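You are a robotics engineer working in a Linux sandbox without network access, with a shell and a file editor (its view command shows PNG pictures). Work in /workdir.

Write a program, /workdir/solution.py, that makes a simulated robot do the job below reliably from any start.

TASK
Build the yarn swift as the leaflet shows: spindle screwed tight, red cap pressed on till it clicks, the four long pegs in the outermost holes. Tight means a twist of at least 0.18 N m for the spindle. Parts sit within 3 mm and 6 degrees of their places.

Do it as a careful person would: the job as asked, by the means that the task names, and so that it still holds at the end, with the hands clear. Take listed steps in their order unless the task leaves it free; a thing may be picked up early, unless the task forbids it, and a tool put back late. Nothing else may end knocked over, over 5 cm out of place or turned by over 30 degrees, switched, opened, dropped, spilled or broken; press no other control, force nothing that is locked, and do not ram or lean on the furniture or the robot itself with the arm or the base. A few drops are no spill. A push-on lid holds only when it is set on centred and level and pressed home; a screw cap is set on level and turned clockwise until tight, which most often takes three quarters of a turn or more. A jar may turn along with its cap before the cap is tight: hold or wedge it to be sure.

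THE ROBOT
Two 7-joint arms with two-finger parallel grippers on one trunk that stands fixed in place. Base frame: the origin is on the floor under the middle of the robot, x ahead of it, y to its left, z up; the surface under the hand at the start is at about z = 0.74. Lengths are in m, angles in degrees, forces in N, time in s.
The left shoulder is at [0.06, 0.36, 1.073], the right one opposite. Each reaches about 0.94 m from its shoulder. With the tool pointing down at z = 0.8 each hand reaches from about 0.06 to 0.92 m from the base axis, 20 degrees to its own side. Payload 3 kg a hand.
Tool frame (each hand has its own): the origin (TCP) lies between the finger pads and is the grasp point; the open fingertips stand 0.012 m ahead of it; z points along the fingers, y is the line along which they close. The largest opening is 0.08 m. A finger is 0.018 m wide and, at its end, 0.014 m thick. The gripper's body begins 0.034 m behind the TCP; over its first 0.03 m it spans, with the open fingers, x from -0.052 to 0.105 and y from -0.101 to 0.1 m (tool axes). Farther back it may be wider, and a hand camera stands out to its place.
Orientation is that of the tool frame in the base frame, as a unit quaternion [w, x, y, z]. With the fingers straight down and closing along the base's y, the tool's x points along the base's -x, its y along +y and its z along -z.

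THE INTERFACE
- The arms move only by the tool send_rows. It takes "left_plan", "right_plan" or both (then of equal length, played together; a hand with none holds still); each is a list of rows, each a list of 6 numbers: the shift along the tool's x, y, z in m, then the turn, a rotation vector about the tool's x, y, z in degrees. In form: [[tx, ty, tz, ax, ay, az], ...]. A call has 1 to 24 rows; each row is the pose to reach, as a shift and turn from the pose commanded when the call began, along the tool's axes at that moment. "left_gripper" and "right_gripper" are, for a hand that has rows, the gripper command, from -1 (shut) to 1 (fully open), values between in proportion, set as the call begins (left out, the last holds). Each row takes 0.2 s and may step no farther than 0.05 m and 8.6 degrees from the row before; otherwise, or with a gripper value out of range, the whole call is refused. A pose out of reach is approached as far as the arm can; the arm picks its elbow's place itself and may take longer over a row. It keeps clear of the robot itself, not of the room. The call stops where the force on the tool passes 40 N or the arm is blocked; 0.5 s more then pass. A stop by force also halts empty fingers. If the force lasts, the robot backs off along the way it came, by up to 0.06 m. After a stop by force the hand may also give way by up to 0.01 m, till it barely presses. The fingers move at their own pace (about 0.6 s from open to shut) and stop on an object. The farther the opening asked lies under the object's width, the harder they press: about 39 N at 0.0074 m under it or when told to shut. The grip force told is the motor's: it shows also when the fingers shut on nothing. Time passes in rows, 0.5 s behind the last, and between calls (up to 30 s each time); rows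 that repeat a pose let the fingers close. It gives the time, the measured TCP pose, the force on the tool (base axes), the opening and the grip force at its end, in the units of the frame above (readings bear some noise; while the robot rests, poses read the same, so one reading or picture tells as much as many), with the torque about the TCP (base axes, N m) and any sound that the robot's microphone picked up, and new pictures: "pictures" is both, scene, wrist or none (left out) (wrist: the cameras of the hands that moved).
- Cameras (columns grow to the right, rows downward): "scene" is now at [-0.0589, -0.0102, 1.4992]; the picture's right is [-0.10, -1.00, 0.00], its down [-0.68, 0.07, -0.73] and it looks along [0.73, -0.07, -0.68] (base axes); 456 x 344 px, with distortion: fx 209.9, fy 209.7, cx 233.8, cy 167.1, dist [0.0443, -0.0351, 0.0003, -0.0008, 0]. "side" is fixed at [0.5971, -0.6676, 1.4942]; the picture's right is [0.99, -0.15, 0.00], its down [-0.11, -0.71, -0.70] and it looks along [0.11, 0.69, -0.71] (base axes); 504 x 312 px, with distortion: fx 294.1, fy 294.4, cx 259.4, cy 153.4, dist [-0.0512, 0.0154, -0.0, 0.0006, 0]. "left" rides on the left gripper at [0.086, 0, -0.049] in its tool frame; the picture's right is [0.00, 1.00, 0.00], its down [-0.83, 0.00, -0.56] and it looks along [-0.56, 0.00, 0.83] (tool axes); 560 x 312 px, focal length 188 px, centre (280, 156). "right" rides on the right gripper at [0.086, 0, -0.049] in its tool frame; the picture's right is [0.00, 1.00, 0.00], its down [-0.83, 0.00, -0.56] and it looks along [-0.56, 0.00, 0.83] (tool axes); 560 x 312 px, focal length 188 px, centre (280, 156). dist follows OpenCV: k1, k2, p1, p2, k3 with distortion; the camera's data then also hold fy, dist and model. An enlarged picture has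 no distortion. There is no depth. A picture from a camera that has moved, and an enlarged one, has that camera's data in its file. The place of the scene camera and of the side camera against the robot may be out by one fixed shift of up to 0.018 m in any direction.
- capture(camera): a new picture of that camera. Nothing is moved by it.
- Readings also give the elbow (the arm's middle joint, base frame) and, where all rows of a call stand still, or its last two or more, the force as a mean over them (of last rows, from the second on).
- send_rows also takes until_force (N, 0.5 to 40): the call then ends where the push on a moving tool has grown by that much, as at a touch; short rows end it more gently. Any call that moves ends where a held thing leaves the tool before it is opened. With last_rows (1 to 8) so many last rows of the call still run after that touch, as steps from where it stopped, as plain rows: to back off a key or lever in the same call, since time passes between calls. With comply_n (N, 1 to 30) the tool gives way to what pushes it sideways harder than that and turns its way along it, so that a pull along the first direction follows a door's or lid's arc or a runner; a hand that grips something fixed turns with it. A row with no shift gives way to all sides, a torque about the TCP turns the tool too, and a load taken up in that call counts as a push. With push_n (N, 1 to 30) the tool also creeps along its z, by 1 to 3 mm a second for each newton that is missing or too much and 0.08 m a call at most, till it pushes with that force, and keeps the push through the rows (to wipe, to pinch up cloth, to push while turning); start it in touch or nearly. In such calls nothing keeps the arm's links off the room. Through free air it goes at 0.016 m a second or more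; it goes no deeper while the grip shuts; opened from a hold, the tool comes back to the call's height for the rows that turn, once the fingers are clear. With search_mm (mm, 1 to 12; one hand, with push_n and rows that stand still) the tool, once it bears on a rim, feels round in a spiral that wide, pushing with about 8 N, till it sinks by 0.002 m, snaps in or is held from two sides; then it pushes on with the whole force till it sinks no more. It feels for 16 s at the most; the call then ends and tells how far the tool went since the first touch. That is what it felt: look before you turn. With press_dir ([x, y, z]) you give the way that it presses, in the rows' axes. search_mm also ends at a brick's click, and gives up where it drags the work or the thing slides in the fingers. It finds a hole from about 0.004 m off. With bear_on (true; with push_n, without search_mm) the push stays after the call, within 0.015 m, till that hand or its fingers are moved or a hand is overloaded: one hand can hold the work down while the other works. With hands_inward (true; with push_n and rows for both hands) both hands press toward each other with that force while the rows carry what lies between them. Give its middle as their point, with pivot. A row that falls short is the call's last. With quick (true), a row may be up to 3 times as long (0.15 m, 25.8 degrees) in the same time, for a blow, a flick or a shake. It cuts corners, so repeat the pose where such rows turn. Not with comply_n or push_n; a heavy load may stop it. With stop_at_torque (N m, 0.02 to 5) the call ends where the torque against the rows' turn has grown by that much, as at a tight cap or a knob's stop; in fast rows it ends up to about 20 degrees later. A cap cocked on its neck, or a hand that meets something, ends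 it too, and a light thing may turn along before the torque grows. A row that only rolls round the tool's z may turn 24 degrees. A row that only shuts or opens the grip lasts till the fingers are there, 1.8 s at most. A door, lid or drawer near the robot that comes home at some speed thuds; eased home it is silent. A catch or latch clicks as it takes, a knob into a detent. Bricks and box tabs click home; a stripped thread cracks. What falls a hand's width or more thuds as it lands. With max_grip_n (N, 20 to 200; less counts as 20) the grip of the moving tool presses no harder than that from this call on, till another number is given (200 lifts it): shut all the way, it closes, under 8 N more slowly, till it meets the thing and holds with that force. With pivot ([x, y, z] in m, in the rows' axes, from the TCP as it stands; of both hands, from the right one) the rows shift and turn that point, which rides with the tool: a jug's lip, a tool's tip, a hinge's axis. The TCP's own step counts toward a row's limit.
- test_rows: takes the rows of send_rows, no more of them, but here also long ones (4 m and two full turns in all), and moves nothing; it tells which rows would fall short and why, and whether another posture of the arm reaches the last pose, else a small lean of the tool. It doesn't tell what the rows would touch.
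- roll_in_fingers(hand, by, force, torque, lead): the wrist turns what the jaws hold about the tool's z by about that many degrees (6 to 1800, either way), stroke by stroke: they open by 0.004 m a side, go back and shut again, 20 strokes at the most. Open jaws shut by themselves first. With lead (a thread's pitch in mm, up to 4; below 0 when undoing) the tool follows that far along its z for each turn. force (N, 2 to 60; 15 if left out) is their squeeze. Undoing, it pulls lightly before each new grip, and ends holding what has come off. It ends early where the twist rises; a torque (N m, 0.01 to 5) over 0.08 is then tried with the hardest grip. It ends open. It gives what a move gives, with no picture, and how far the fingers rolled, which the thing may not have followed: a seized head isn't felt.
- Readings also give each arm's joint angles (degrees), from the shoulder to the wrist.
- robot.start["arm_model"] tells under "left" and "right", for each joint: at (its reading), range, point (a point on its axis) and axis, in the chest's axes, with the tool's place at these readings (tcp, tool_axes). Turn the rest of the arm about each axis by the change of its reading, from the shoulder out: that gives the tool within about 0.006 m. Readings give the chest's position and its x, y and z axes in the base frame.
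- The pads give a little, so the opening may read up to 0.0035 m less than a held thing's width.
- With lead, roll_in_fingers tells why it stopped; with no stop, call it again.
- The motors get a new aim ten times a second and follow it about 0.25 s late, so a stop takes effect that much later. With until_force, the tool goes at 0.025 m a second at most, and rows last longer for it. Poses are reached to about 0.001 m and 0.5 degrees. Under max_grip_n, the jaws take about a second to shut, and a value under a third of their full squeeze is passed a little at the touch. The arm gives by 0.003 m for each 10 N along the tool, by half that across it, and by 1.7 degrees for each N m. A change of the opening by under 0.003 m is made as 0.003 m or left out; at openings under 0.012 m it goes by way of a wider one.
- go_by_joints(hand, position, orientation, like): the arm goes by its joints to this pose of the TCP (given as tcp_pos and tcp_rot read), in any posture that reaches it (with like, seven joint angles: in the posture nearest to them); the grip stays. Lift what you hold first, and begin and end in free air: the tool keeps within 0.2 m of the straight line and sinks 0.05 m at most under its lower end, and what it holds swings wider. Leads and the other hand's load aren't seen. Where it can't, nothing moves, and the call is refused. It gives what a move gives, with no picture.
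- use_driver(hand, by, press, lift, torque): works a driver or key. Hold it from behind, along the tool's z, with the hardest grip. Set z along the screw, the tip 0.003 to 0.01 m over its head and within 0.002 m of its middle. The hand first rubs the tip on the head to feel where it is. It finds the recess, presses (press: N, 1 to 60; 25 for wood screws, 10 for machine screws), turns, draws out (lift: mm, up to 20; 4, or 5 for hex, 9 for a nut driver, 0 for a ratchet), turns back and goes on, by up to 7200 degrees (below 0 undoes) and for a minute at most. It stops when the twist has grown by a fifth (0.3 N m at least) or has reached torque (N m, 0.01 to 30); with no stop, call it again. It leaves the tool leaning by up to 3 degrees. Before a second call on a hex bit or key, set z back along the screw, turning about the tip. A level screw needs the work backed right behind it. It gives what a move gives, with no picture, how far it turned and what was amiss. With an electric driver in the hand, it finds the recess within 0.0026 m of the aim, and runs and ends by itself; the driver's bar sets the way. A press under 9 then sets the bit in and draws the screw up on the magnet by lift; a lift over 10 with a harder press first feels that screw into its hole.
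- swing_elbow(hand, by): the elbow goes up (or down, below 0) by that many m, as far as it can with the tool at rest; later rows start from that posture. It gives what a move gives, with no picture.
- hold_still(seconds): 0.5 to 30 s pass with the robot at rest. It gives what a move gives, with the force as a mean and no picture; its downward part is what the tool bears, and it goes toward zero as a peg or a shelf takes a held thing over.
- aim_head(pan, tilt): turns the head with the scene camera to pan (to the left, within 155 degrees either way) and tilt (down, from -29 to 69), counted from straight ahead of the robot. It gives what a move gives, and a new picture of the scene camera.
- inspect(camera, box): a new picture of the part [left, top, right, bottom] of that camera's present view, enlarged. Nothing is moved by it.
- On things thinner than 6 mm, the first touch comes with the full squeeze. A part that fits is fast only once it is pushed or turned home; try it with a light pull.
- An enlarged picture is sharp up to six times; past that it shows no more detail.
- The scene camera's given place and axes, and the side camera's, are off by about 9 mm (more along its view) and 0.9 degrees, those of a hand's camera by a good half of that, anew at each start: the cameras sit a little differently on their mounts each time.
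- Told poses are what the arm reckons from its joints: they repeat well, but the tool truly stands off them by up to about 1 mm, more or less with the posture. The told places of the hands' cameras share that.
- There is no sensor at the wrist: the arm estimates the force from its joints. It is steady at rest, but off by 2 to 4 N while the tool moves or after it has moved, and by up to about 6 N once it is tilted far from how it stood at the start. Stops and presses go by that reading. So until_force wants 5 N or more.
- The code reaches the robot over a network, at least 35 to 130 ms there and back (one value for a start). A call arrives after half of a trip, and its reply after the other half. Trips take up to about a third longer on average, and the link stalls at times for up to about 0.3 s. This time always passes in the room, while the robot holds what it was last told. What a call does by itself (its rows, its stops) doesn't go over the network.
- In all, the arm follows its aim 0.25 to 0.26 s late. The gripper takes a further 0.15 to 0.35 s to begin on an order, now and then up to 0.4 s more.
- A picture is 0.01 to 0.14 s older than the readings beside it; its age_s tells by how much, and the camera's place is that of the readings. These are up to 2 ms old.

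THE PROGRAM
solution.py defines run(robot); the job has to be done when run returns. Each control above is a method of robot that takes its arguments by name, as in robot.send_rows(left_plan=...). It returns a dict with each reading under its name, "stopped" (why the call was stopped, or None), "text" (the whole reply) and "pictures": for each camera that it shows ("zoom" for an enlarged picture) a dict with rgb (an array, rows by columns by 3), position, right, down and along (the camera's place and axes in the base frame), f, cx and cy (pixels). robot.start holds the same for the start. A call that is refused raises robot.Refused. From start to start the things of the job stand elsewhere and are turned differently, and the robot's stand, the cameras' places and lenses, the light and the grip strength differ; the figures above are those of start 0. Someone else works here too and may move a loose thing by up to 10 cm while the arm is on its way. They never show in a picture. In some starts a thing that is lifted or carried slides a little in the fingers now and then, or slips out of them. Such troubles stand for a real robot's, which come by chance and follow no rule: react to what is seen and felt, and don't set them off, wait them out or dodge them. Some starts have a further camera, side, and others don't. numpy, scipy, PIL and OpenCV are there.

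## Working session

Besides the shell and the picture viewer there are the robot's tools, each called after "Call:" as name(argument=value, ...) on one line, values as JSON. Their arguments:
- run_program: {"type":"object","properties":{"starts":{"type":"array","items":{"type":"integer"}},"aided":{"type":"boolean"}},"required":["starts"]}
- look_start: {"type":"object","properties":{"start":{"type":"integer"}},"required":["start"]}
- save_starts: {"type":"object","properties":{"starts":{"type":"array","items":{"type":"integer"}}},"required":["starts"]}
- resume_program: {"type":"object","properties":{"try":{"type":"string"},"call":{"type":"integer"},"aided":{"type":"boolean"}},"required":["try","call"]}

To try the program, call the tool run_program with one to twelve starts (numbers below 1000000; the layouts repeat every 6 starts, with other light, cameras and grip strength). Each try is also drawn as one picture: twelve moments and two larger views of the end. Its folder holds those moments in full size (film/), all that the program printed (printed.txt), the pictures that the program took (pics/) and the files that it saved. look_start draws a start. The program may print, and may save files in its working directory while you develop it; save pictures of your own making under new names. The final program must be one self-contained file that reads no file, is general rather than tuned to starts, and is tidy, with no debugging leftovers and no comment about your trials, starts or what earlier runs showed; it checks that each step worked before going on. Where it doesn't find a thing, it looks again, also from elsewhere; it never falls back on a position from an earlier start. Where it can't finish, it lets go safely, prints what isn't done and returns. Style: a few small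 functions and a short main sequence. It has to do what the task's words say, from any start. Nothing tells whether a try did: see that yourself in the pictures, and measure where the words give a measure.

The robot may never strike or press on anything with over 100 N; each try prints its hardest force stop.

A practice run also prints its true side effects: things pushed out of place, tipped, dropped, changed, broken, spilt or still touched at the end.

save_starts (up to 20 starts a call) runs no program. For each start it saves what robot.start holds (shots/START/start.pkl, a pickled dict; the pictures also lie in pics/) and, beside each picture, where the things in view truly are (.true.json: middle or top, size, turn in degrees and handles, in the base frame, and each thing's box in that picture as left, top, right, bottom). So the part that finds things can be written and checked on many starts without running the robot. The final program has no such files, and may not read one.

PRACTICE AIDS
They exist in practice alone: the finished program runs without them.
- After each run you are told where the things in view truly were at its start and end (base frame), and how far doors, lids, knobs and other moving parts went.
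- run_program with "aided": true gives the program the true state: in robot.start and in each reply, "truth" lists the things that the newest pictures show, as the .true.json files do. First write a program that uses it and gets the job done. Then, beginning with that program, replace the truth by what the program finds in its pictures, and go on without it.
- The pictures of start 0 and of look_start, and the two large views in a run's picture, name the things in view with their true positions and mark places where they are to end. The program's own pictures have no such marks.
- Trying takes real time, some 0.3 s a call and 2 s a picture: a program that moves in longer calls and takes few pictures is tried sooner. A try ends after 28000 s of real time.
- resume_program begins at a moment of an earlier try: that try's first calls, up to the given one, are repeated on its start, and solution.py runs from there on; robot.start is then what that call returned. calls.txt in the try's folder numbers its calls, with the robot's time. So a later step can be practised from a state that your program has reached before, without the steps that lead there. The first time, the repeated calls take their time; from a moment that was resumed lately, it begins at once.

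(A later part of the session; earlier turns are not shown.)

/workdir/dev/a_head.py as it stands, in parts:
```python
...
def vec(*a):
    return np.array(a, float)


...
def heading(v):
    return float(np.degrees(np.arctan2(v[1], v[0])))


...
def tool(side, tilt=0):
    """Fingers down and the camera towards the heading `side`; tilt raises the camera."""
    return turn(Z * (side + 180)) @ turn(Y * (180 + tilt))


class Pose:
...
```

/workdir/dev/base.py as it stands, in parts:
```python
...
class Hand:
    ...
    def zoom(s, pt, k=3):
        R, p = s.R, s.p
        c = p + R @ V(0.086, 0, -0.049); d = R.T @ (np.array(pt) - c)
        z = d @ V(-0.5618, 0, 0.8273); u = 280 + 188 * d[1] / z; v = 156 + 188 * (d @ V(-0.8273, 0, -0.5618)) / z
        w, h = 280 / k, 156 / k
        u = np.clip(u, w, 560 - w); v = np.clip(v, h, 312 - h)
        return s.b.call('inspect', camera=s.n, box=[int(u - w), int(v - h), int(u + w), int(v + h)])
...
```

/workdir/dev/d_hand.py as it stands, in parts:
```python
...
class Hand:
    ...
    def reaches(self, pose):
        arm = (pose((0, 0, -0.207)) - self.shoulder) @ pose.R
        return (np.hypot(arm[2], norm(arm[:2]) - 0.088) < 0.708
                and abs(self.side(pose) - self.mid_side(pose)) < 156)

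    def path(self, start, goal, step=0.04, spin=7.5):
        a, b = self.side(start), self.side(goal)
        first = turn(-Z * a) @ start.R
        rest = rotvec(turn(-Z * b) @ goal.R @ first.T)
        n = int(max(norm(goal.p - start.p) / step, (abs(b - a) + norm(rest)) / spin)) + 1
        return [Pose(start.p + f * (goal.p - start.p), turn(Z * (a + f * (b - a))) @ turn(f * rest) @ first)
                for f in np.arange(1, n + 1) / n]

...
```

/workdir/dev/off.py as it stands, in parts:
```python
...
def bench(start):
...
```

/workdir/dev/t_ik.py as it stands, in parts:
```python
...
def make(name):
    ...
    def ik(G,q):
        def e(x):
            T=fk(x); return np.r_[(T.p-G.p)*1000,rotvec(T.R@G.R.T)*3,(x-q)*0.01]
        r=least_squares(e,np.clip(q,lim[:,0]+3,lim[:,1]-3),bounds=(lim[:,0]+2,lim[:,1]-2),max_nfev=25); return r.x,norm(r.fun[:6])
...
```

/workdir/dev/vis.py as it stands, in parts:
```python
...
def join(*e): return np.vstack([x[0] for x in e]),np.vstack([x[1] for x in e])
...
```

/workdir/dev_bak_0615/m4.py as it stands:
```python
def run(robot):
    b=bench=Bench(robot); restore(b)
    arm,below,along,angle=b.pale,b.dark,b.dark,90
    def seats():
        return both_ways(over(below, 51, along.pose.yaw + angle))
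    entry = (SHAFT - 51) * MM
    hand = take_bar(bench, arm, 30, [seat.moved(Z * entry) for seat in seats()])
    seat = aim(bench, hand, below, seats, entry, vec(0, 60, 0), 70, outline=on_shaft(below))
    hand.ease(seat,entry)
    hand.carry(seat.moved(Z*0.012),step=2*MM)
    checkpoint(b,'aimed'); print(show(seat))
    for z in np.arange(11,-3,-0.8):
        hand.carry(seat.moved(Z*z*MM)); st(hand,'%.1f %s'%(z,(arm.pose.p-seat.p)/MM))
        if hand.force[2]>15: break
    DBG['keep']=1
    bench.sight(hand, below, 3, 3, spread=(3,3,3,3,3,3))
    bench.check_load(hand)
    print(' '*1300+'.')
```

```bash
cd /workdir && cat dev/f_steps.py dev/g_main.py dev/m3.py dev/dbg.py dev/mk.sh; cat dev/s.sh dev/q.sh dev/p.sh
```

```text
# ---------------------------------------------------------------- steps

SHAFT = 81.5
TIGHT = 0.18


def shift(bench, part, goal):
    """Moves a bar to another place on the table."""
    goal = min(both_ways(goal), key=lambda g: abs(wrap(g.yaw - part.pose.yaw)))
    hand = bench.pick(part, bar_grips((35, 60, -35, 80, -60, 95, -80, 108, -100), (0, 10, 20, 30, -10, 40)), [goal])
    hand.rise(5 * MM)
    bench.travel(hand, (goal * hand.grasp.inverse()).moved(Z * 5 * MM))
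    bench.check_load(hand)
    hand.carry(goal, step=2 * MM, until_force=8)
    bench.release(hand)
    part.pose = flat(*part.pose.p[:2], TABLE, part.pose.yaw)
    bench.sight(hand, part, 8)


def park(bench, arm):
    """Lays an arm aside, along the table's edge, to clear the middle."""
    places = [flat(bench.edge + x, y, TABLE, 90) for y in (-0.44, -0.5, 0.5) for x in np.arange(0.04, 0.2, 0.005)]
    free = [p for p in places if bench.clearance(p(arm.hull), [arm]) > 0.034]
    if not free:
        raise Trouble(f"no room for the {arm.name}")
    shift(bench, arm, free[0])


def set_foot(bench):
    """Brings the foot to a place that both hands reach and where the arms can swing."""
    places = [flat(bench.edge + x, y, TABLE, 90) for x in (0.14, 0.16, 0.18) for y in (-0.03, -0.06, 0, -0.09, 0.03)]

    def room(place):
        feet = np.vstack([place(bench.foot.hull), (place * flat(0, 0, 0, 90))(bench.cross.hull)])
        arms = place(circle(230, 55)[:, :3] * MM)
        return min(bench.clearance(feet, [bench.foot]), bench.clearance(arms) + 0.01, 0.025)
    shift(bench, bench.foot, max(places, key=room))
    bench.foot.built = True


def take_bar(bench, part, offset, goals):
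    """Grips a bar near its middle; one that lies awkwardly is first drawn to a free place."""
    grips = bar_grips((offset,), (0, 10, -10, 20))
    if not bench.holding(part) and not bench.choose(part, part.pose, grips, goals)[0]:
        shifts = sorted((vec(x, y, 0) for x in grid(0.16, 0.04) for y in grid(0.2, 0.04)), key=norm)
        places = (part.pose.moved(s) for s in shifts)
        free = (p for p in places if p.p[0] > bench.edge + 0.04 and bench.clearance(p(part.hull), [part]) > 0.03)
        place = next((p for p in free if bench.choose(part, p, grips, goals, 0.015)[0]), None)
        if not place:
            raise Trouble(f"no room to grip the {part.name}")
        shift(bench, part, place)
    return bench.pick(part, grips, goals)


def aim(bench, hand, target, seats, entry, aside, reach, **look):
    """Sees the load and its target in one picture, from beside the way in; gives the load's seat."""
    part = hand.load

    def effort(seat):
        tcp = seat.moved(Z * entry) * hand.grasp.inverse()
        return abs(hand.side(tcp) - hand.side(hand.pose)) + 1000 * (not bench.admits(hand, tcp, part, 0.012))

    if part.tray:
        hand.rise(0.025, step=0.005)
        part.tray = None
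    seat = min(seats(), key=effort)
    tcp = seat * hand.grasp.inverse()
    bench.make_way(hand)
    bench.travel(hand, tcp.moved(Z * (entry + 0.01) + turn(Z * hand.side(tcp)) @ aside * MM))
    bench.check_load(hand)
    points = np.vstack([seat.p + Z * entry, flat(*seat.p[:2], target.pose.p[2])(circle(reach, 0)[:, :3] * MM)])
    bench.sight(hand, target, 6 if target.is_round else 12, points=points, **look)
    seat = min(seats(), key=effort)
    hand.carry(seat.moved(Z * (entry + 0.005)), step=0.02)
    return seat


def lower(hand, seat, entries, stop=0):
    """Brings the load down over each edge in turn, to `stop` over its seat."""
    if all(hand.ease(seat, entry) for entry in entries):
        hand.carry(seat.moved(Z * stop), step=2 * MM, until_force=7)
        if hand.load.pose.p[2] - seat.p[2] < stop + 2 * MM:
            return
    hand.carry(seat.moved(Z * (entries[0] + 0.018)), step=4 * MM)
    raise Trouble(f"the {hand.load.name} does not go down")


def let_go(bench, hand, seat):
    """Releases the load and checks that it sits in its seat."""
    part = hand.load
    bench.release(hand)
    part.pose = seat
    lean = part.play if part.is_round else 2
    bench.sight(hand, part, 4, spread=(3, 3, 3, lean, lean, 3))
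    if norm(part.pose.p - seat.p) > 3 * MM or part.pose.lean > 4:
        raise Trouble(f"the {part.name} does not sit in its place")
    part.pose = Pose((*part.pose.p[:2], seat.p[2]), part.pose.R if part.is_round else turn(Z * part.pose.yaw))
    part.built = True


# The cross foot's way into the lap, as shifts (mm) and tilts about its middle (degrees): each notch
# takes hold of the other foot with one wall first and draws it into line.
LAP = [(42, 3, 30, 0, 10), (42, 3, 20, 0, 10), (42, -2, 20, 0, 10), (42, -9, 16.5, 0, 0), (42, -9, 13, 4, 0),
       (2.5, -9, 10, 4, 0), (-2, -9, 9.8, 4, 0), (-9, -9, 8, 0, 0), (-9, -9, 0, 0, 0)]


def cross_feet(bench):
    def seats():
        return both_ways(flat(*bench.foot.pose.p[:2], TABLE, bench.foot.pose.yaw + 90))

    hand = take_bar(bench, bench.cross, 35, seats())
    seat = aim(bench, hand, bench.foot, seats, 0.02, vec(0, 60, 0), 80)
    way = max(both_ways(seat), key=lambda s: (s.inverse() * seat * hand.grasp.inverse()).p[0])
    poses = [way * Pose(vec(x, y, z) * MM, turn((roll, pitch, 0))) * way.inverse() * seat for x, y, z, pitch, roll in LAP]
    hand.carry(poses[0])
    hand.carry(*poses[1:], step=2 * MM, spin=1.5, until_force=10)
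    if bench.cross.pose.p[2] > TABLE + 3 * MM:
        hand.rise(0.025, step=4 * MM)
        raise Trouble("the cross foot does not go into the lap")
    bench.place(bench.foot, flat(*poses[-1].p, bench.foot.pose.yaw))
    let_go(bench, hand, poses[-1])


def over(part, z, yaw=0):
    """The place on a part's axis, z mm over the table."""
    return flat(*part.pose((0, 0, part.size[2]))[:2], TABLE + z * MM, yaw)


def set_spindle(bench):
    def seats():
        return any_way(over(bench.cross, 9))

    spindle = bench.spindle
    hand = bench.pick(spindle, round_grips(spindle, 56, (0,)), seats())
    seat = aim(bench, hand, bench.cross, seats, 0.011, vec(-25, 0, 0), 25)
    lower(hand, seat, (0.011,))
    hand.load, spindle.pose, spindle.built = None, over(spindle, 2), True


def wind(hand, shaft, strokes):
    """Turns the spindle by its shaft until it is down and the fingers begin to slide on it."""
    for _ in range(strokes):
        hand.jaws(0.02)
        hand.move(Pose(shaft, tool(hand.mid_side(hand.pose) + 140)), step=0.01, spin=8.4)
        hand.jaws(0)
        hand.press(15)
        height = hand.pose.p[2]
        hand.press(15, 270, 48)
        sunk = height - hand.pose.p[2]
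        print("   stroke", "%.1f" % (sunk / MM), hand.pose.p)  # DEBUG
        hand.relax()
        if sunk > 2.5 * MM:
            break
    hand.jaws(0.05)


def tighten(bench, hand, push):
    """Twists the spindle by its collar while pressing the feet on the table; gives whether it is tight."""
    cross, radius, spin = bench.cross, 0.015, 30
    grip = Pose((*cross.pose.p[:2], TABLE + 0.042), tool(heading(cross.pose.p - hand.shoulder) + 10 * hand.sign, 40))
    hand.move(hand.pose.moved(Z * 0.04), grip.moved(Z * 0.06))
    bench.sight(hand, cross, 5, 12)
    before = cross.pose.yaw
    hand.move(grip.moved((cross.pose.p - grip.p) * (1, 1, 0)), step=0.005, until_force=10)
    hand.jaws(0)
    hand.press(push)
    height = hand.pose.p[2]
    hand.press(push, spin, 12)
    sunk = height - hand.pose.p[2]
    hand.relax()
    hand.jaws(0.05)
    hand.rise(0.06)
    bench.sight(hand, cross, 5, spin + 2)
    # Pads that slide round the collar slide down it too, in the ratio of the twisting force to the push.
    twist = radius * push * radius * np.radians(spin) / sunk if sunk > MM else 0
    print("   feet turned %.1f sunk %.1f twist %.2f" % (wrap(before - cross.pose.yaw), sunk / MM, twist))  # DEBUG
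    return twist > 1.2 * TIGHT or wrap(before - cross.pose.yaw) > 4


def screw_spindle(bench):
    spindle = bench.spindle
    hand = min(bench.hands, key=lambda hand: norm(hand.pose.p - spindle.pose.p))
    for strokes, push in ((12, 10), (1, 8), (3, 10), (1, 6)):
        wind(hand, vec(*spindle.pose.p[:2], TABLE + 0.062), strokes)
        if tighten(bench, hand, push):
            bench.sight(hand, spindle, 3, spread=(1, 1, 6, 0.5, 0.5, 3))
            if spindle.pose.p[2] < TABLE + 4.5 * MM:
                spindle.pose = over(spindle, 2)
                return
        hand.move(Pose(spindle.pose.p + Z * 0.11, tool(hand.side(hand.pose))))
    raise Trouble("the spindle does not get tight")


def on_shaft(part):
    """A stacked part's outline together with the shaft."""
    bottom = (part.pose.p[2] - TABLE) / MM
    return part.outline if part.name == "spindle" else with_shaft(part.outline, part.size[2] / MM + 1, SHAFT - bottom)


def stack_ring(bench, ring, below, z):
    def seats():
        return any_way(over(below, z))

    entry = (SHAFT - z) * MM
    grips = round_grips(ring, ring.size[2] / 2 / MM, (25, 10), (7, 9, 10.5))
    hand = bench.pick(ring, grips, [seat.moved(Z * entry) for seat in seats()])
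    seat = aim(bench, hand, below, seats, entry, vec(-28, 0, 0), 22, outline=on_shaft(below))
    gaps = (gap for gap in np.arange(0.5, 12) * MM if bench.admits(hand, seat.moved(Z * gap) * hand.grasp.inverse(), ring, 0))
    lower(hand, seat, (entry,), next(gaps, 0.008))
    let_go(bench, hand, seat)


def stack_arm(bench, arm, below, along, angle):
    def seats():
        return both_ways(over(below, 51, along.pose.yaw + angle))

    entry = (SHAFT - 51) * MM
    hand = take_bar(bench, arm, 30, [seat.moved(Z * entry) for seat in seats()])
    seat = aim(bench, hand, below, seats, entry, vec(0, 60, 0), 22 if below.is_round else 70, outline=on_shaft(below))
    lower(hand, seat, (entry - 0.008, 0.008) if below is bench.dark else (entry,))
    let_go(bench, hand, seat)


def press_cap(bench):
    def seats():
        return any_way(over(bench.washer, 73))

    cap, entry = bench.cap, (SHAFT - 73) * MM
    hand = bench.pick(cap, round_grips(cap, 15, (0,)), [seat.moved(Z * entry) for seat in seats()])
    seat = aim(bench, hand, bench.washer, seats, entry, vec(-28, 0, 0), 22, outline=on_shaft(bench.washer))
    hand.ease(seat, entry)
    for force in (12, 20, 28):
        reply = hand.press(force, rows=6)
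        if "snap" in reply["text"]:
            break
    let_go(bench, hand, seat)


def spin(bench, angle):
    """Turns the arms on the spindle."""
    def arc(arm, grip):
        return [arm.pose.moved(0, Z * a) * grip for a in np.linspace(0, angle, 2 + int(abs(angle) / 4))]

    ways = [(hand, arm, grip) for grip in bar_grips((100,), (0, 15, -15)) for arm in (bench.dark, bench.pale)
            for hand in reversed(bench.hands)
            if bench.admits(hand, arm.pose * grip, arm) and all(hand.reaches(p.moved(p.p / 50)) for p in arc(arm, grip))]
    if not ways:
        raise Trouble("no way to turn the arms")
    hand, arm, grip = ways[0]
    bench.make_way(hand)
    bench.travel(hand, (arm.pose * grip).moved(Z * HOVER), 0.042)
    bench.sight(hand, arm, 4, 8)
    bench.close_on(hand, arm, grip)
    hand.follow(arc(arm, arm.pose.inverse() * hand.pose), until_force=12)
    bench.place(arm, flat(*arm.pose.p, (hand.pose * grip.inverse()).yaw))
    hand.jaws(0.042)
    hand.rise(HOVER, step=0.02)
    bench.sight(hand, arm, 4, 5)


def socket(arm, radius):
    """The stretch of an arm round one of its holes."""
    def outline(eye):
        edges = arm.outline(eye + X * radius) - vec(radius, 0, 0, 0, 0, 0)
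        return edges[np.abs(edges[:, 0]) < 50]

    hole = Thing(f"hole in the {arm.name}", (40, 30, 16), arm.colours, outline)
    hole.pose, hole.whole = arm.pose * Pose(X * radius * MM), arm
    return hole


def peg_in(bench, hole):
    return next((p for p in bench.rotor if p.is_round and p.built and norm(p.pose.p - hole.pose.p) < 0.03), None)


def brace(bench, hole):
    """Sets the right hand's shut fingers just over this end of an arm, or over its peg, so that it cannot rise."""
    hand, part = bench.hands[0], peg_in(bench, hole) or hole

    def pose():
        poses = (Pose(part.pose(Z * part.size[2]) + Z * 0.0135, tool(hole.pose.yaw + side)) for side in (0, 180))
        return min(poses, key=lambda pose: abs(hand.side(pose) - hand.mid_side(pose)))

    bench.travel(hand, pose().moved(Z * 0.05), 0.05)
    bench.sight(hand, part, 8, 2, (9, 9, 1, 2, 2, 3))
    hand.jaws(0)
    hand.move(pose().moved(Z * 0.008))
    hand.move(pose(), step=0.002)
    bench.helper = hand


def push_home(hand, helper, seat):
    """Pushes the peg into its hole in small steps, while the helper keeps the arm level."""
    stop, free = helper.pose.moved(-Z * MM), hand.force[2]
    log = []  # DEBUG
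    for _ in range(30):
        height, push = (hand.pose * hand.grasp).p[2] - seat.p[2], hand.force[2] - free
        log.append("%.0f:%.0f" % (height / MM, push))  # DEBUG
        if push > (28 if height > 0 else 16) or height < -7 * MM:
            break
        hand.carry(seat.moved(Z * (height - 2.5 * MM)))
        helper.move(stop)
    print("   push", *log)  # DEBUG
    for _ in range(8):
        if hand.force[2] - free > 5:
            hand.rise(1.5 * MM)
            helper.rise(1.5 * MM)
    helper.rise(0.03, step=4 * MM)
    if height > MM:
        hand.rise(0.02, step=4 * MM)
        raise Trouble(f"the {hand.load.name} does not go into its hole")


def set_peg(bench, peg, places):
    """Pushes the peg into the nearest of these holes that is still free."""
    def seats():
        return [seat for seat in any_way(flat(*hole.pose(Z * 2 * MM)))
                if not hand or abs((seat * hand.grasp.inverse()).R[:, 1] @ hole.pose.R[:, 0]) < 0.1]

    def bearing(place):
        return wrap(heading(socket(*place).pose.p - bench.dark.pose.p) - 90)

    arm, radius = min((p for p in places if not peg_in(bench, socket(*p))), key=lambda p: abs(bearing(p)))
    if abs(bearing((arm, radius))) > 22:
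        spin(bench, -bearing((arm, radius)))
    brace(bench, socket(arm, -np.sign(radius) * 210))
    hand, hole, grips = None, socket(arm, radius), round_grips(peg, peg.size[2] / MM - 16, (0, 15, 30))
    hand = bench.pick(peg, grips, [s.moved(Z * 0.03) for s in seats()])
    seat = flat(*peg.pose.p[:2], hole.pose.p[2] + 2 * MM, peg.pose.yaw)
    if norm(peg.pose.p - seat.p) > 0.014 or norm(seat.p - hole.pose.p) > 0.008:
        seat = aim(bench, hand, hole, seats, 0.014, vec(-25, 0, 0), 30, spread=(9, 9, 3, 1, 1, 3))
    helper, bench.helper = bench.helper, None
    push_home(hand, helper, seat)
    let_go(bench, hand, seat)


def finish(bench):
    """Turns the arms to halfway between the feet."""
    angle = wrap(bench.foot.pose.yaw + 45 - bench.dark.pose.yaw, 90)
    if abs(angle) > 3:
        spin(bench, angle)


# ---------------------------------------------------------------- the job

def plan(b):
    """The steps in the leaflet's order, each with its arguments."""
    outer = [(arm, radius) for arm in (b.dark, b.pale) for radius in (210, -210)]
    return [("clear the pale arm away", park, b.pale), ("clear the dark arm away", park, b.dark),
            ("swift foot", set_foot), ("cross foot", cross_feet),
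            ("spindle set in", set_spindle), ("spindle tight", screw_spindle),
            ("spacer ring", stack_ring, b.spacer, b.spindle, 36),
            ("bearing washer", stack_ring, b.bearing, b.spacer, 46),
            ("dark arm", stack_arm, b.dark, b.bearing, b.foot, 45),
            ("pale arm", stack_arm, b.pale, b.dark, b.dark, 90),
            ("top washer", stack_ring, b.washer, b.pale, 67), ("red cap", press_cap),
            *[(peg.name, set_peg, peg, outer) for peg in b.pegs],
            ("yarn end peg", set_peg, b.blue, [(b.pale, 75), (b.pale, -75)]), ("arms between the feet", finish)]


def attempt(bench, step, *parts, tries=5):
    """Does a step; after a mishap it looks over the table again and starts the step anew."""
    for left in reversed(range(tries)):
        try:
            if bench.stale:
                bench.survey()
            return step(bench, *parts)
        except Trouble as trouble:
            print(f"{step.__name__}: {trouble}")
            checkpoint(bench, "%s%d" % ("trouble", DBG['calls']))  # DEBUG
            bench.stale = isinstance(trouble, Lost)
            if not left:
                raise


def run(robot):
    bench = Bench(robot)
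    steps = plan(bench)
    try:
        bench.prepare()
        while steps:
            attempt(bench, *steps[0][1:])
            steps.pop(0)
    except (Trouble, robot.Refused) as trouble:
        print(f"Stopped ({trouble}). Not done:", ", ".join(step[0] for step in steps))
    for hand in bench.hands:
        bench.retire(hand)
TAGS='p1 p2 foot cross spindle tight spacer bearing dark pale washer cap peg0 peg1 peg2 peg3 blue finish'.split()
def run(robot):
    DBG['wide']=1
    b=Bench(robot); steps=list(zip(TAGS,plan(b))); tag='prep'
    try:
        if CK:
            restore(b); steps=steps[TAGS.index(TAG)+1:] if TAG in TAGS else steps
        else:
            b.prepare(); checkpoint(b,'prep')
        for tag,(name,step,*a) in steps:
            attempt(b,step,*a,tries=3)
            checkpoint(b,tag)
        for hand in b.hands: b.retire(hand)
        print('ALL DONE')
    except Trouble as t:
        print('FAILED',tag,t)
    print(' '*1300+'.')


np.set_printoptions(precision=4, suppress=True, linewidth=170)
import os, pickle
DBG = dict(n=0, robot=None, t=0)
def draw(pic, outline, pose, scale=2, col=(0,255,0), im=None):
    if im is None: im=cv2.resize(np.ascontiguousarray(pic.rgb[:,:,::-1]).astype(np.uint8),None,fx=scale,fy=scale,interpolation=cv2.INTER_CUBIC)
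    for u in pic.trace(outline,pose)[1]:
        cv2.circle(im,tuple(np.round(((u+.5)*scale-.5)*8).astype(int).tolist()),int(4*scale)+2,col,-1,cv2.LINE_AA,3)
    return im
def show(P): return '(%.4f %.4f %.4f yaw %.2f lean %.2f)'%(*P.p,P.yaw,P.lean)
TRUE={'dark arm':'dark swift arm','pale arm':'pale swift arm','red cap':'spindle cap'}
def true_of(name,p):
    name=name.replace('held ',''); name=TRUE.get(name,name)
    if name.startswith('skein'): name='skein peg'
    c=[t for t in DBG.get('truth',[]) if t['name']==name]
    if not c: return ''
    t=min(c,key=lambda t:norm(vec(*t['centre'])-p))
    return 'true %s bot %.3f yaw %s tilt %s'%(t['centre'][:2],t['foot_top_z'][0],t['yaw'],t['tilt'])
def log_fit(pic, outline, pose, q, name, *more, prior=None):
    DBG['n']+=1
    print('  fit %d %s q=%.2f %s %s'%(DBG['n'],name,q,show(pose),true_of(name,pose.p)),*more)
    im=draw(pic,outline,pose,1); cv2.putText(im,"%s %.2f"%(name,q),(63,13),0,0.45,(0,255,255),1)
    cv2.imwrite('fit%03d.jpg'%DBG['n'],im)
    if q<0.7 or more or DBG.get('keep'): keep(pic,'fit%03d'%DBG['n'],prior or pose)
def keep(pic,name,pose):
    P=lambda p:(p.p,p.R)
    pickle.dump(dict(png=cv2.imencode('.png',pic.rgb.astype(np.uint8))[1],f=pic.f,c=pic.centre+.5,tcp=P(pic.tcp),mount=P(pic.tcp.inverse()*pic.camera),screens=[(P(a),b,c) for a,b,c in pic.screens],pose=P(pose),truth=DBG.get('truth')),open(name+'.pkl','wb'))
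def unkeep(f):
    d=pickle.load(open(f,'rb'))
    return Picture(dict(rgb=cv2.imdecode(d['png'],1),f=d['f'],cx=d['c'][0],cy=d['c'][1]),Pose(*d['tcp']),Pose(*d['mount']),[(Pose(*a),b,c) for a,b,c in d['screens']]),Pose(*d['pose']),d['truth']
_call=Hand.call
STD=('time','left_','right_','chest','head pan','stops so far')
def _logged(self,control,**a):
    r=_call(self,control,**a)
    if 'truth' in r and r.get('pictures'):
        T=r['truth']; DBG['truth']=T['things'] if isinstance(T,dict) else T
    DBG['calls']=DBG.get('calls',0)+1
    if control not in ('inspect','capture','test_rows'):
        open('joints.txt','a').write('%d %s %s %s %.0f\n'%(DBG['calls'],self.name[0],self.reading[self.name+'_joint angles'],self.pose.p,self.side(self.pose)))
        extra=[l for l in r['text'].split('\n') if not l.startswith(STD) and 'joints allow' not in l]
        opts={k:v for k,v in a.items() if not k.endswith('_plan') and not k.endswith('_gripper')}
        extra=[l.replace('the force on the tool changed by as much as was asked','touch').split('; the commanded')[0] for l in extra]; opts.pop('press_dir',0)
        key=str(extra)[:30]; same=key==DBG.get('last') and 'reach' in key; DBG['last']=key if extra else DBG.get('last')
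        if (extra and not same) or DBG.get('v'): st(self,'%s %s'%(opts,extra))
    return r
Hand.call=_logged
def st(h,tag=''):
    print('   #%d t=%.0f %s p=%s F=%s T=%s op=%.4f %s'%(DBG['calls'],h.reading['time'],h.name[0],h.pose.p,h.force,h.reading[h.name+'_ft_torque'],h.opening,tag))
import base64
def checkpoint(b,tag):
    P=lambda p: None if p is None else (p.p,p.R)
    S=dict(calls=DBG['calls'],edge=b.edge,surveys=b.surveys,sounds=b.sounds,
        things=[(P(t.pose),t.tray is not None,t.built) for t in b.things],more=[(P(t.seat),t.astray) for t in b.things],
        hands=[(P(h.mount),P(h.grasp),b.things.index(h.load) if h.load else None) for h in b.hands])
    pickle.dump(S,open('ck_%s.pkl'%tag,'wb')); print('CHECKPOINT',tag,DBG['calls'])
def restore(b):
    S=pickle.loads(base64.b64decode(CK)); P=lambda p: None if p is None else Pose(*p)
    DBG['calls']=S['calls']; b.edge,b.surveys=S['edge'],S['surveys']; b.sounds+=S.get('sounds',[])
    for t,(p,tray,built) in zip(b.things,S['things']):
        t.pose,t.built=P(p),built
        if not tray: t.tray=None
    for t,(p,a) in zip(b.things,S.get('more',[])): t.seat,t.astray=P(p),a
    for h,(m,g,l) in zip(b.hands,S['hands']):
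        h.mount,h.grasp,h.load=P(m),P(g),None if l is None else b.things[l]
#!/bin/bash
# usage: mk.sh main.py [run tag] -> debug build
cd /workdir; cat dev/a_head.py dev/b_vision.py dev/c_kit.py dev/d_hand.py dev/e_bench.py dev/f_steps.py dev/g_main.py dev/dbg.py $1 > solution.py
if [ -n "$2" ]; then f=$(ls runs/$2*/ck_$3.pkl | head -1); echo "TAG='$3'; CK='$(base64 -w0 $f)'" >> solution.py; python -c "import pickle;print('$f',pickle.load(open('$f','rb'))['calls'])"; else echo "CK=None" >> solution.py; fi
python -m py_compile solution.py
#!/bin/bash
# s.sh RUN : one line of events per start
for d in /workdir/runs/$1_*; do echo "== $(basename $d): $(grep -vE '^ +(fit|#|stroke|push|eased|feet)|^[ .]*$' $d/printed.txt | awk '/^CHECKPOINT/{last=$2"@"$3; next}{printf "[%s] %s; ",last,$0}' | cut -c1-${W:-700})"; done
#!/bin/bash
# q.sh run : log without the good fits
f=$(ls -d /workdir/runs/$1* | head -1)/printed.txt
grep -vE "fit .* q=(0\.[89]|1\.)|^ *File|^ *~|^ *\^|eased [0-9]$" $f | sed -e 's/lean //' -e "s/'until_force'/uf/; s/'//g; s/  */ /g" | grep -vE "^[ .]*$" | cut -c1-${W:-170} | awk '/^CHECKPOINT/{printf "[%s %s] ",$2,$3; next} /^ stroke/{printf "s%s ",$2; next}{print}'
#!/bin/bash
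# p.sh run [from] [to] : compact print of a run's log
f=$(ls -d /workdir/runs/$1* | head -1)/printed.txt
sed -n "${2:-1},${3:-999}p" $f | sed -e "s/, 'press_dir': \[[^]]*\]//" -e 's/lean //' -e "s/'until_force'/uf/; s/'//g; s/  */ /g" | cut -c1-${W:-260}
```

```bash
cd /workdir && grep -h -o "heard[^]']*" runs/04*/printed.txt runs/03*/printed.txt | sed 's/[0-9.]\+/N/g' | sort | uniq -c | sort -rn | head -20; grep -h "heard" runs/048_start14*/printed.txt | cut -c1-260; grep -l "pop" runs/*/printed.txt
```

```text
     11 heard: snap
      2 heard: pop
   #474 t=805 r p=[ 0.6987 -0.0215  0.8272] F=[-4.6 -0.5 11.5] T=[-0.3, 0.12, -0.07] op=0.0241 {'push_n': 12} ['heard: snap']
runs/041_start2/printed.txt
runs/042_start2/printed.txt
```

View /workdir/start0/pics/000_scene.png

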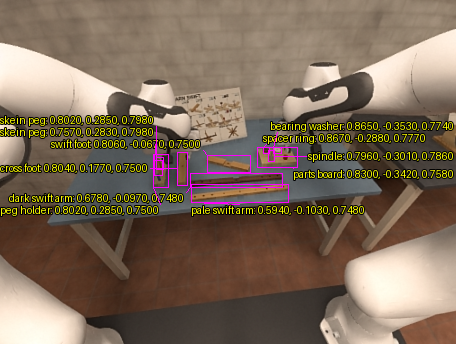

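```bash
cd /workdir && ls pics | head -50; ls runs/002*/pics | head -20; grep -h -B3 -A3 "heard: pop" runs/042_start2/printed.txt | cut -c1-220
```

```text
a.png
b.png
000_left.json
000_left.png
000_right.json
000_right.png
000_scene.json
000_scene.png
000_side.json
000_side.png
003_zoom.json
003_zoom.png
004_left.json
004_left.png
006_zoom.json
006_zoom.png
007_zoom.json
007_zoom.png
008_zoom.json
008_zoom.png
009_zoom.json
009_zoom.png
   #494 t=808 l p=[0.8769 0.0554 0.8934] F=[ 0.1  1.5 25.3] T=[0.15, 0.25, -0.05] op=0.0136 {} ['left hand out of reach, approached as far as the arm can: row 1 (row 1: the arm is stretched; short by 0.004 m and 0.0 degr
   #496 t=810 l p=[0.877  0.0553 0.8937] F=[ 0.7  0.9 27.1] T=[0.2, 0.33, -0.15] op=0.0136 {} ['left hand out of reach, approached as far as the arm can: row 1 (row 1: the arm is stretched; short by 0.004 m and 0.0 degre
   push 19:0 19:-0 17:1 17:1 15:0 14:0 14:2 14:3 13:7 13:6 13:10 13:10 13:10 13:13 13:13 13:12 13:16 13:16 13:16 13:17 13:19 13:19 13:20 13:20 13:21 13:23 13:25 13:26 12:26 13:26
   #504 t=818 r p=[ 0.4893 -0.103   0.8462] F=[-1.7  1.3 -1.8] T=[-0.13, -0.28, -0.02] op=0.0000 {} ['heard: pop']
set_peg: the skein peg 2 does not go into its hole
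  fit 12 hole in the pale arm q=1.00 (0.4913 -0.1065 0.7908 yaw -157.15 lean 0.52) 
  fit 13 held skein peg 2 q=0.89 (0.8593 0.0420 0.8177 yaw 59.67 lean 0.65) true [0.858, 0.042] bot 0.816 yaw -32.0 tilt 1
```

```bash
cd /workdir && python - <<'E'
import cv2,glob
fs=sorted(glob.glob('runs/002*/pics/*zoom.png'))
for f in fs: print(f,cv2.imread(f).shape)
E
```

```text
runs/002_start0/pics/003_zoom.png (347, 456, 3)
runs/002_start0/pics/006_zoom.png (312, 560, 3)
runs/002_start0/pics/007_zoom.png (312, 560, 3)
runs/002_start0/pics/008_zoom.png (312, 560, 3)
runs/002_start0/pics/009_zoom.png (312, 560, 3)
runs/002_start0/pics/010_zoom.png (312, 560, 3)
```

View /workdir/runs/002_start0/pics/006_zoom.png

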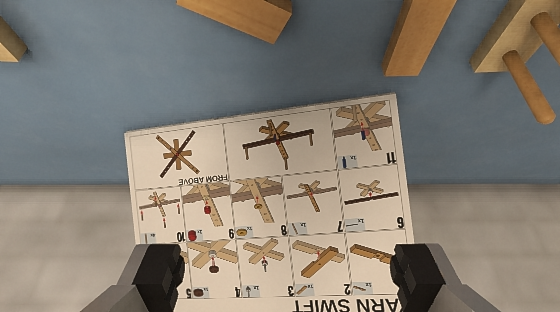

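```bash
cd /workdir && python - <<'E'
import cv2,numpy as np
ims=[cv2.rotate(cv2.imread('runs/002_start0/pics/%03d_zoom.png'%i),cv2.ROTATE_180) for i in (7,8,9,10)]
cv2.imwrite('pics/a.png',np.vstack([np.hstack(ims[:2]),np.hstack(ims[2:])]))
E
```

```text
(no output)
```

View /workdir/pics/a.png

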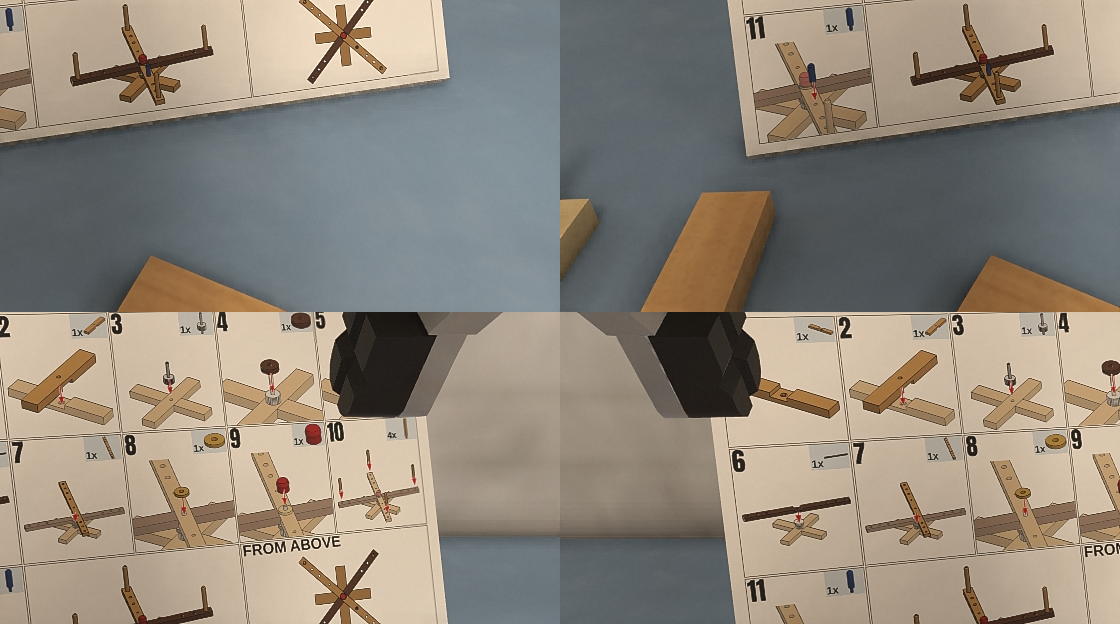

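```bash
cd /workdir && cat dev/t_ik.py dev/off.py dev/m4.py; python - <<'E'
import pickle
d=pickle.load(open('shots/0/start.pkl','rb'))
print([ (j['at'],j['range']) for j in d['arm_model']['left']['joints']] if 'joints' in d['arm_model']['left'] else d['arm_model']['left'])
E
for i in 0 1 2 3 4 5; do python - <<E
import json,glob
T={}
for f in glob.glob('/workdir/shots/$i/pics/*.true.json'):
    d=json.load(open(f)); d=d['things'] if isinstance(d,dict) else d
    for t in d:
        if t['name'] in('peg holder','parts board','swift foot','cross foot','dark swift arm','pale swift arm','leaflet'): T[t['name']]=(t['centre'][:2],t['yaw'])
print($i,T)
E
done
```

```text
exec(open('dev/off.py').read())
s=pickle.load(open('shots/0/start.pkl','rb'))
def make(name):
    m=s['arm_model'][name]; P=np.array(m['point'])+(0,0,1.073); A=np.array(m['axis']); q0=np.array(m['at']); lim=np.array(m['range'])
    T0=Pose(vec(*m['tcp'])+(0,0,1.073),np.array(m['tool_axes']).T)
    def fk(q):
        T=T0
        for i in range(6,-1,-1): T=T.swung(A[i]/norm(A[i])*(q[i]-q0[i]),P[i])
        return T
    def ik(G,q):
        def e(x):
            T=fk(x); return np.r_[(T.p-G.p)*1000,rotvec(T.R@G.R.T)*3,(x-q)*0.01]
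        r=least_squares(e,np.clip(q,lim[:,0]+3,lim[:,1]-3),bounds=(lim[:,0]+2,lim[:,1]-2),max_nfev=25); return r.x,norm(r.fun[:6])
    return q0,ik
b=bench(0)
for name,H,spots in (('left',b.hands[1],[(0.68,0.19,0.885),(0.68,0.055,0.84),(0.68,-0.02,0.81)]),('right',b.hands[0],[(0.68,-0.02,0.81)])):
    q0,ik=make(name)
    for p in spots:
        print(name,p,'dir %.0f'%heading(vec(*p)-H.shoulder))
        for side in range(-120,121,30):
            side=side*H.sign
            q=q0*(1,1,1,1,1,1,0)+(0,0,0,0,0,0,-170 if name=='left' else -100)
            q,_=ik(Pose(vec(*p)+Z*0.08,tool(45*H.sign if name=='left' else 0,0)),q); worst=0
            for G in H.path(Pose(vec(*p)+Z*0.08,tool(45*H.sign if name=='left' else 0,0)),Pose(p,tool(side,70)),0.1,20):
                q,e=ik(G,q); worst=max(worst,e)
            print('   side %4d rel %4.0f worst %5.1f end %5.1f'%(side,H.side(G)-H.mid_side(G),worst,e),q.round(), H.reaches(G))
import json,pickle,glob,sys
src=''.join(open('/workdir/dev/%s.py'%n).read() for n in 'a_head b_vision c_kit d_hand e_bench f_steps g_main dbg'.split())
exec(src)
np.set_printoptions(precision=4, suppress=True, linewidth=170)
class R: pass
def bench(start):
    r=R(); r.start=pickle.load(open('/workdir/shots/%d/start.pkl'%start,'rb'))
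    b=Bench(r); T={}
    for f in sum([glob.glob('/workdir/shots/%d/pics/*.true.json'%k) for k in range(start%6,20,6)],[]):
        j=json.load(open(f)); j=j['things'] if isinstance(j,dict) else j
        for t in j: T[(t['name'],tuple(t['centre']))]=t
    def get(n): return [t for t in T.values() if t['name']==n]
    def P(t,dy=0): return flat(*t['centre'][:2],TABLE,t['yaw']+dy)
    for th,n in ((b.foot,'swift foot'),(b.cross,'cross foot'),(b.dark,'dark swift arm'),(b.pale,'pale swift arm'),(b.board,'parts board')):
        th.pose=P(get(n)[0])
    bl=get('yarn end peg')[0]; b.holder.pose=P(bl,90)*Pose((0.09,0,0))
    for t in b.things:
        if t.tray: t.pose=t.tray.pose*t.slot
    b.edge=0.534
    return b
def run(robot):
    b=bench=Bench(robot); restore(b)
    R,L=b.hands
    def tr(tag):
        L.picture(); t=[t for t in DBG['truth'] if t['name']=='cross foot'][0]; st(L,'%s %s %s'%(tag,t['centre'],t['tilt']))
    print('tilt',L.pose.lean)
    for k in range(3):
        tr('idle'); L.call('hold_still',seconds=1)
    for w in (0.046,0.042,0.036,0):
        r=L.jaws(w); tr(str(w))
    for k in range(3):
        L.call('hold_still',seconds=1); tr('idle')
    print(' '*1300+'.')
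{'at': [17.87, 7.79, 4.01, 120.46, -0.69, 51.78, 22.3], 'range': [[-164.0, 164.0], [-99.0, 99.0], [-164.0, 164.0], [6.0, 174.0], [-164.0, 164.0], [-33.0, 179.0], [-209.0, 119.0]], 'point': [[0.06, 0.36, 0.0], [0.06, 0.36, 0.0], [0.1008, 0.3469, 0.3131], [0.1766, 0.3163, 0.3019], [0.5034, 0.1836, 0.1292], [0.5034, 0.1836, 0.1292], [0.5848, 0.1502, 0.0221]], 'axis': [[0.0, 0.0, -1.0], [0.3069, 0.9518, 0.0], [-0.129, 0.0416, -0.9908], [0.3721, 0.9282, -0.0095], [-0.727, 0.2978, 0.6187], [0.379, 0.9254, 0.0], [0.0, 0.0, 1.0]], 'slides': [False, False, False, False, False, False, False], 'tcp': [0.5848, 0.1502, -0.0779], 'tool_axes': [[-1.0, -0.0005, 0.0], [-0.0005, 1.0, 0.0], [0.0, 0.0, -1.0]]}
0 {'swift foot': ([0.806, -0.067], -117.0), 'cross foot': ([0.804, 0.177], 2.0), 'dark swift arm': ([0.678, -0.097], -90.0), 'pale swift arm': ([0.594, -0.103], -88.0), 'peg holder': ([0.802, 0.285], -87.0), 'parts board': ([0.83, -0.342], -92.0)}
1 {'swift foot': ([0.769, -0.037], -95.0), 'cross foot': ([0.809, 0.166], -3.0), 'dark swift arm': ([0.681, -0.121], -96.0), 'pale swift arm': ([0.571, -0.049], -89.0), 'parts board': ([0.831, -0.342], -89.0), 'peg holder': ([0.76, 0.299], -61.0)}
2 {'swift foot': ([0.833, -0.005], -64.0), 'cross foot': ([0.805, 0.184], 7.0), 'dark swift arm': ([0.666, -0.098], -86.0), 'pale swift arm': ([0.592, -0.12], -92.0), 'parts board': ([0.813, -0.311], -79.0)}
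3 {'swift foot': ([0.815, 0.003], -55.0), 'cross foot': ([0.802, 0.193], 9.0), 'dark swift arm': ([0.681, -0.11], -89.0), 'pale swift arm': ([0.621, -0.006], -90.0), 'peg holder': ([0.686, 0.305], -100.0)}
4 {'swift foot': ([0.823, -0.053], -99.0), 'cross foot': ([0.89, 0.205], 1.0), 'dark swift arm': ([0.68, -0.06], -90.0), 'pale swift arm': ([0.622, -0.028], -93.0), 'peg holder': ([0.705, 0.311], -91.0), 'parts board': ([0.806, -0.323], -96.0)}
5 {'swift foot': ([0.769, -0.048], -91.0), 'cross foot': ([0.85, 0.182], 1.0), 'dark swift arm': ([0.664, -0.003], -89.0), 'pale swift arm': ([0.601, -0.059], -88.0), 'peg holder': ([0.81, 0.326], -102.0)}
```

```bash
cd /workdir && cat > dev/t_ik2.py <<'E'
src0=open('dev/t_ik.py').read().split('b=bench(0)')[0]; exec(src0)
b=bench(0); H=b.hands[1]; q0,ik=make('left')
for tilt,z in ((-50,0.83),(40,0.755)):
  for p in [(0.6,0.45,z),(0.6,0.2,z),(0.72,0.3,z)]:
    d=heading(vec(*p)-H.shoulder); out=[]
    for rel in range(-150,151,30):
        side=d+135+rel
        q=q0*(1,1,1,1,1,1,0)+(0,0,0,0,0,0,-170)
        S=Pose(vec(*p)+Z*0.08,tool(45,0)); q,_=ik(S,q); worst=0
        for G in H.path(S,Pose(p,tool(side,tilt)),0.1,20):
            q,e=ik(G,q); worst=max(worst,e)
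        out.append('%d:%.0f%s'%(135+rel,worst,'' if H.reaches(G) else 'x'))
    print(tilt,p,' '.join(out))
E
python dev/t_ik2.py
```

```text
-50 (0.6, 0.45, 0.83) -15:0 15:0 45:0 75:0 105:0 135:0 165:0 195:0 225:0 255:32 285:94x
-50 (0.6, 0.2, 0.83) -15:0 15:0 45:0 75:0 105:0 135:0 165:0 195:0 225:0 255:35 285:0x
-50 (0.72, 0.3, 0.83) -15:26x 15:26x 45:0x 75:0 105:0 135:0 165:0 195:0 225:0 255:0 285:0x
40 (0.6, 0.45, 0.755) -15:12 15:12 45:0 75:0 105:0 135:0 165:0 195:0 225:0 255:0 285:0
40 (0.6, 0.2, 0.755) -15:9 15:8 45:0 75:0 105:0 135:0 165:0 195:0 225:0 255:0 285:0
40 (0.72, 0.3, 0.755) -15:0 15:0 45:0 75:0 105:0 135:0 165:7x 195:7x 225:0 255:0 285:0
```

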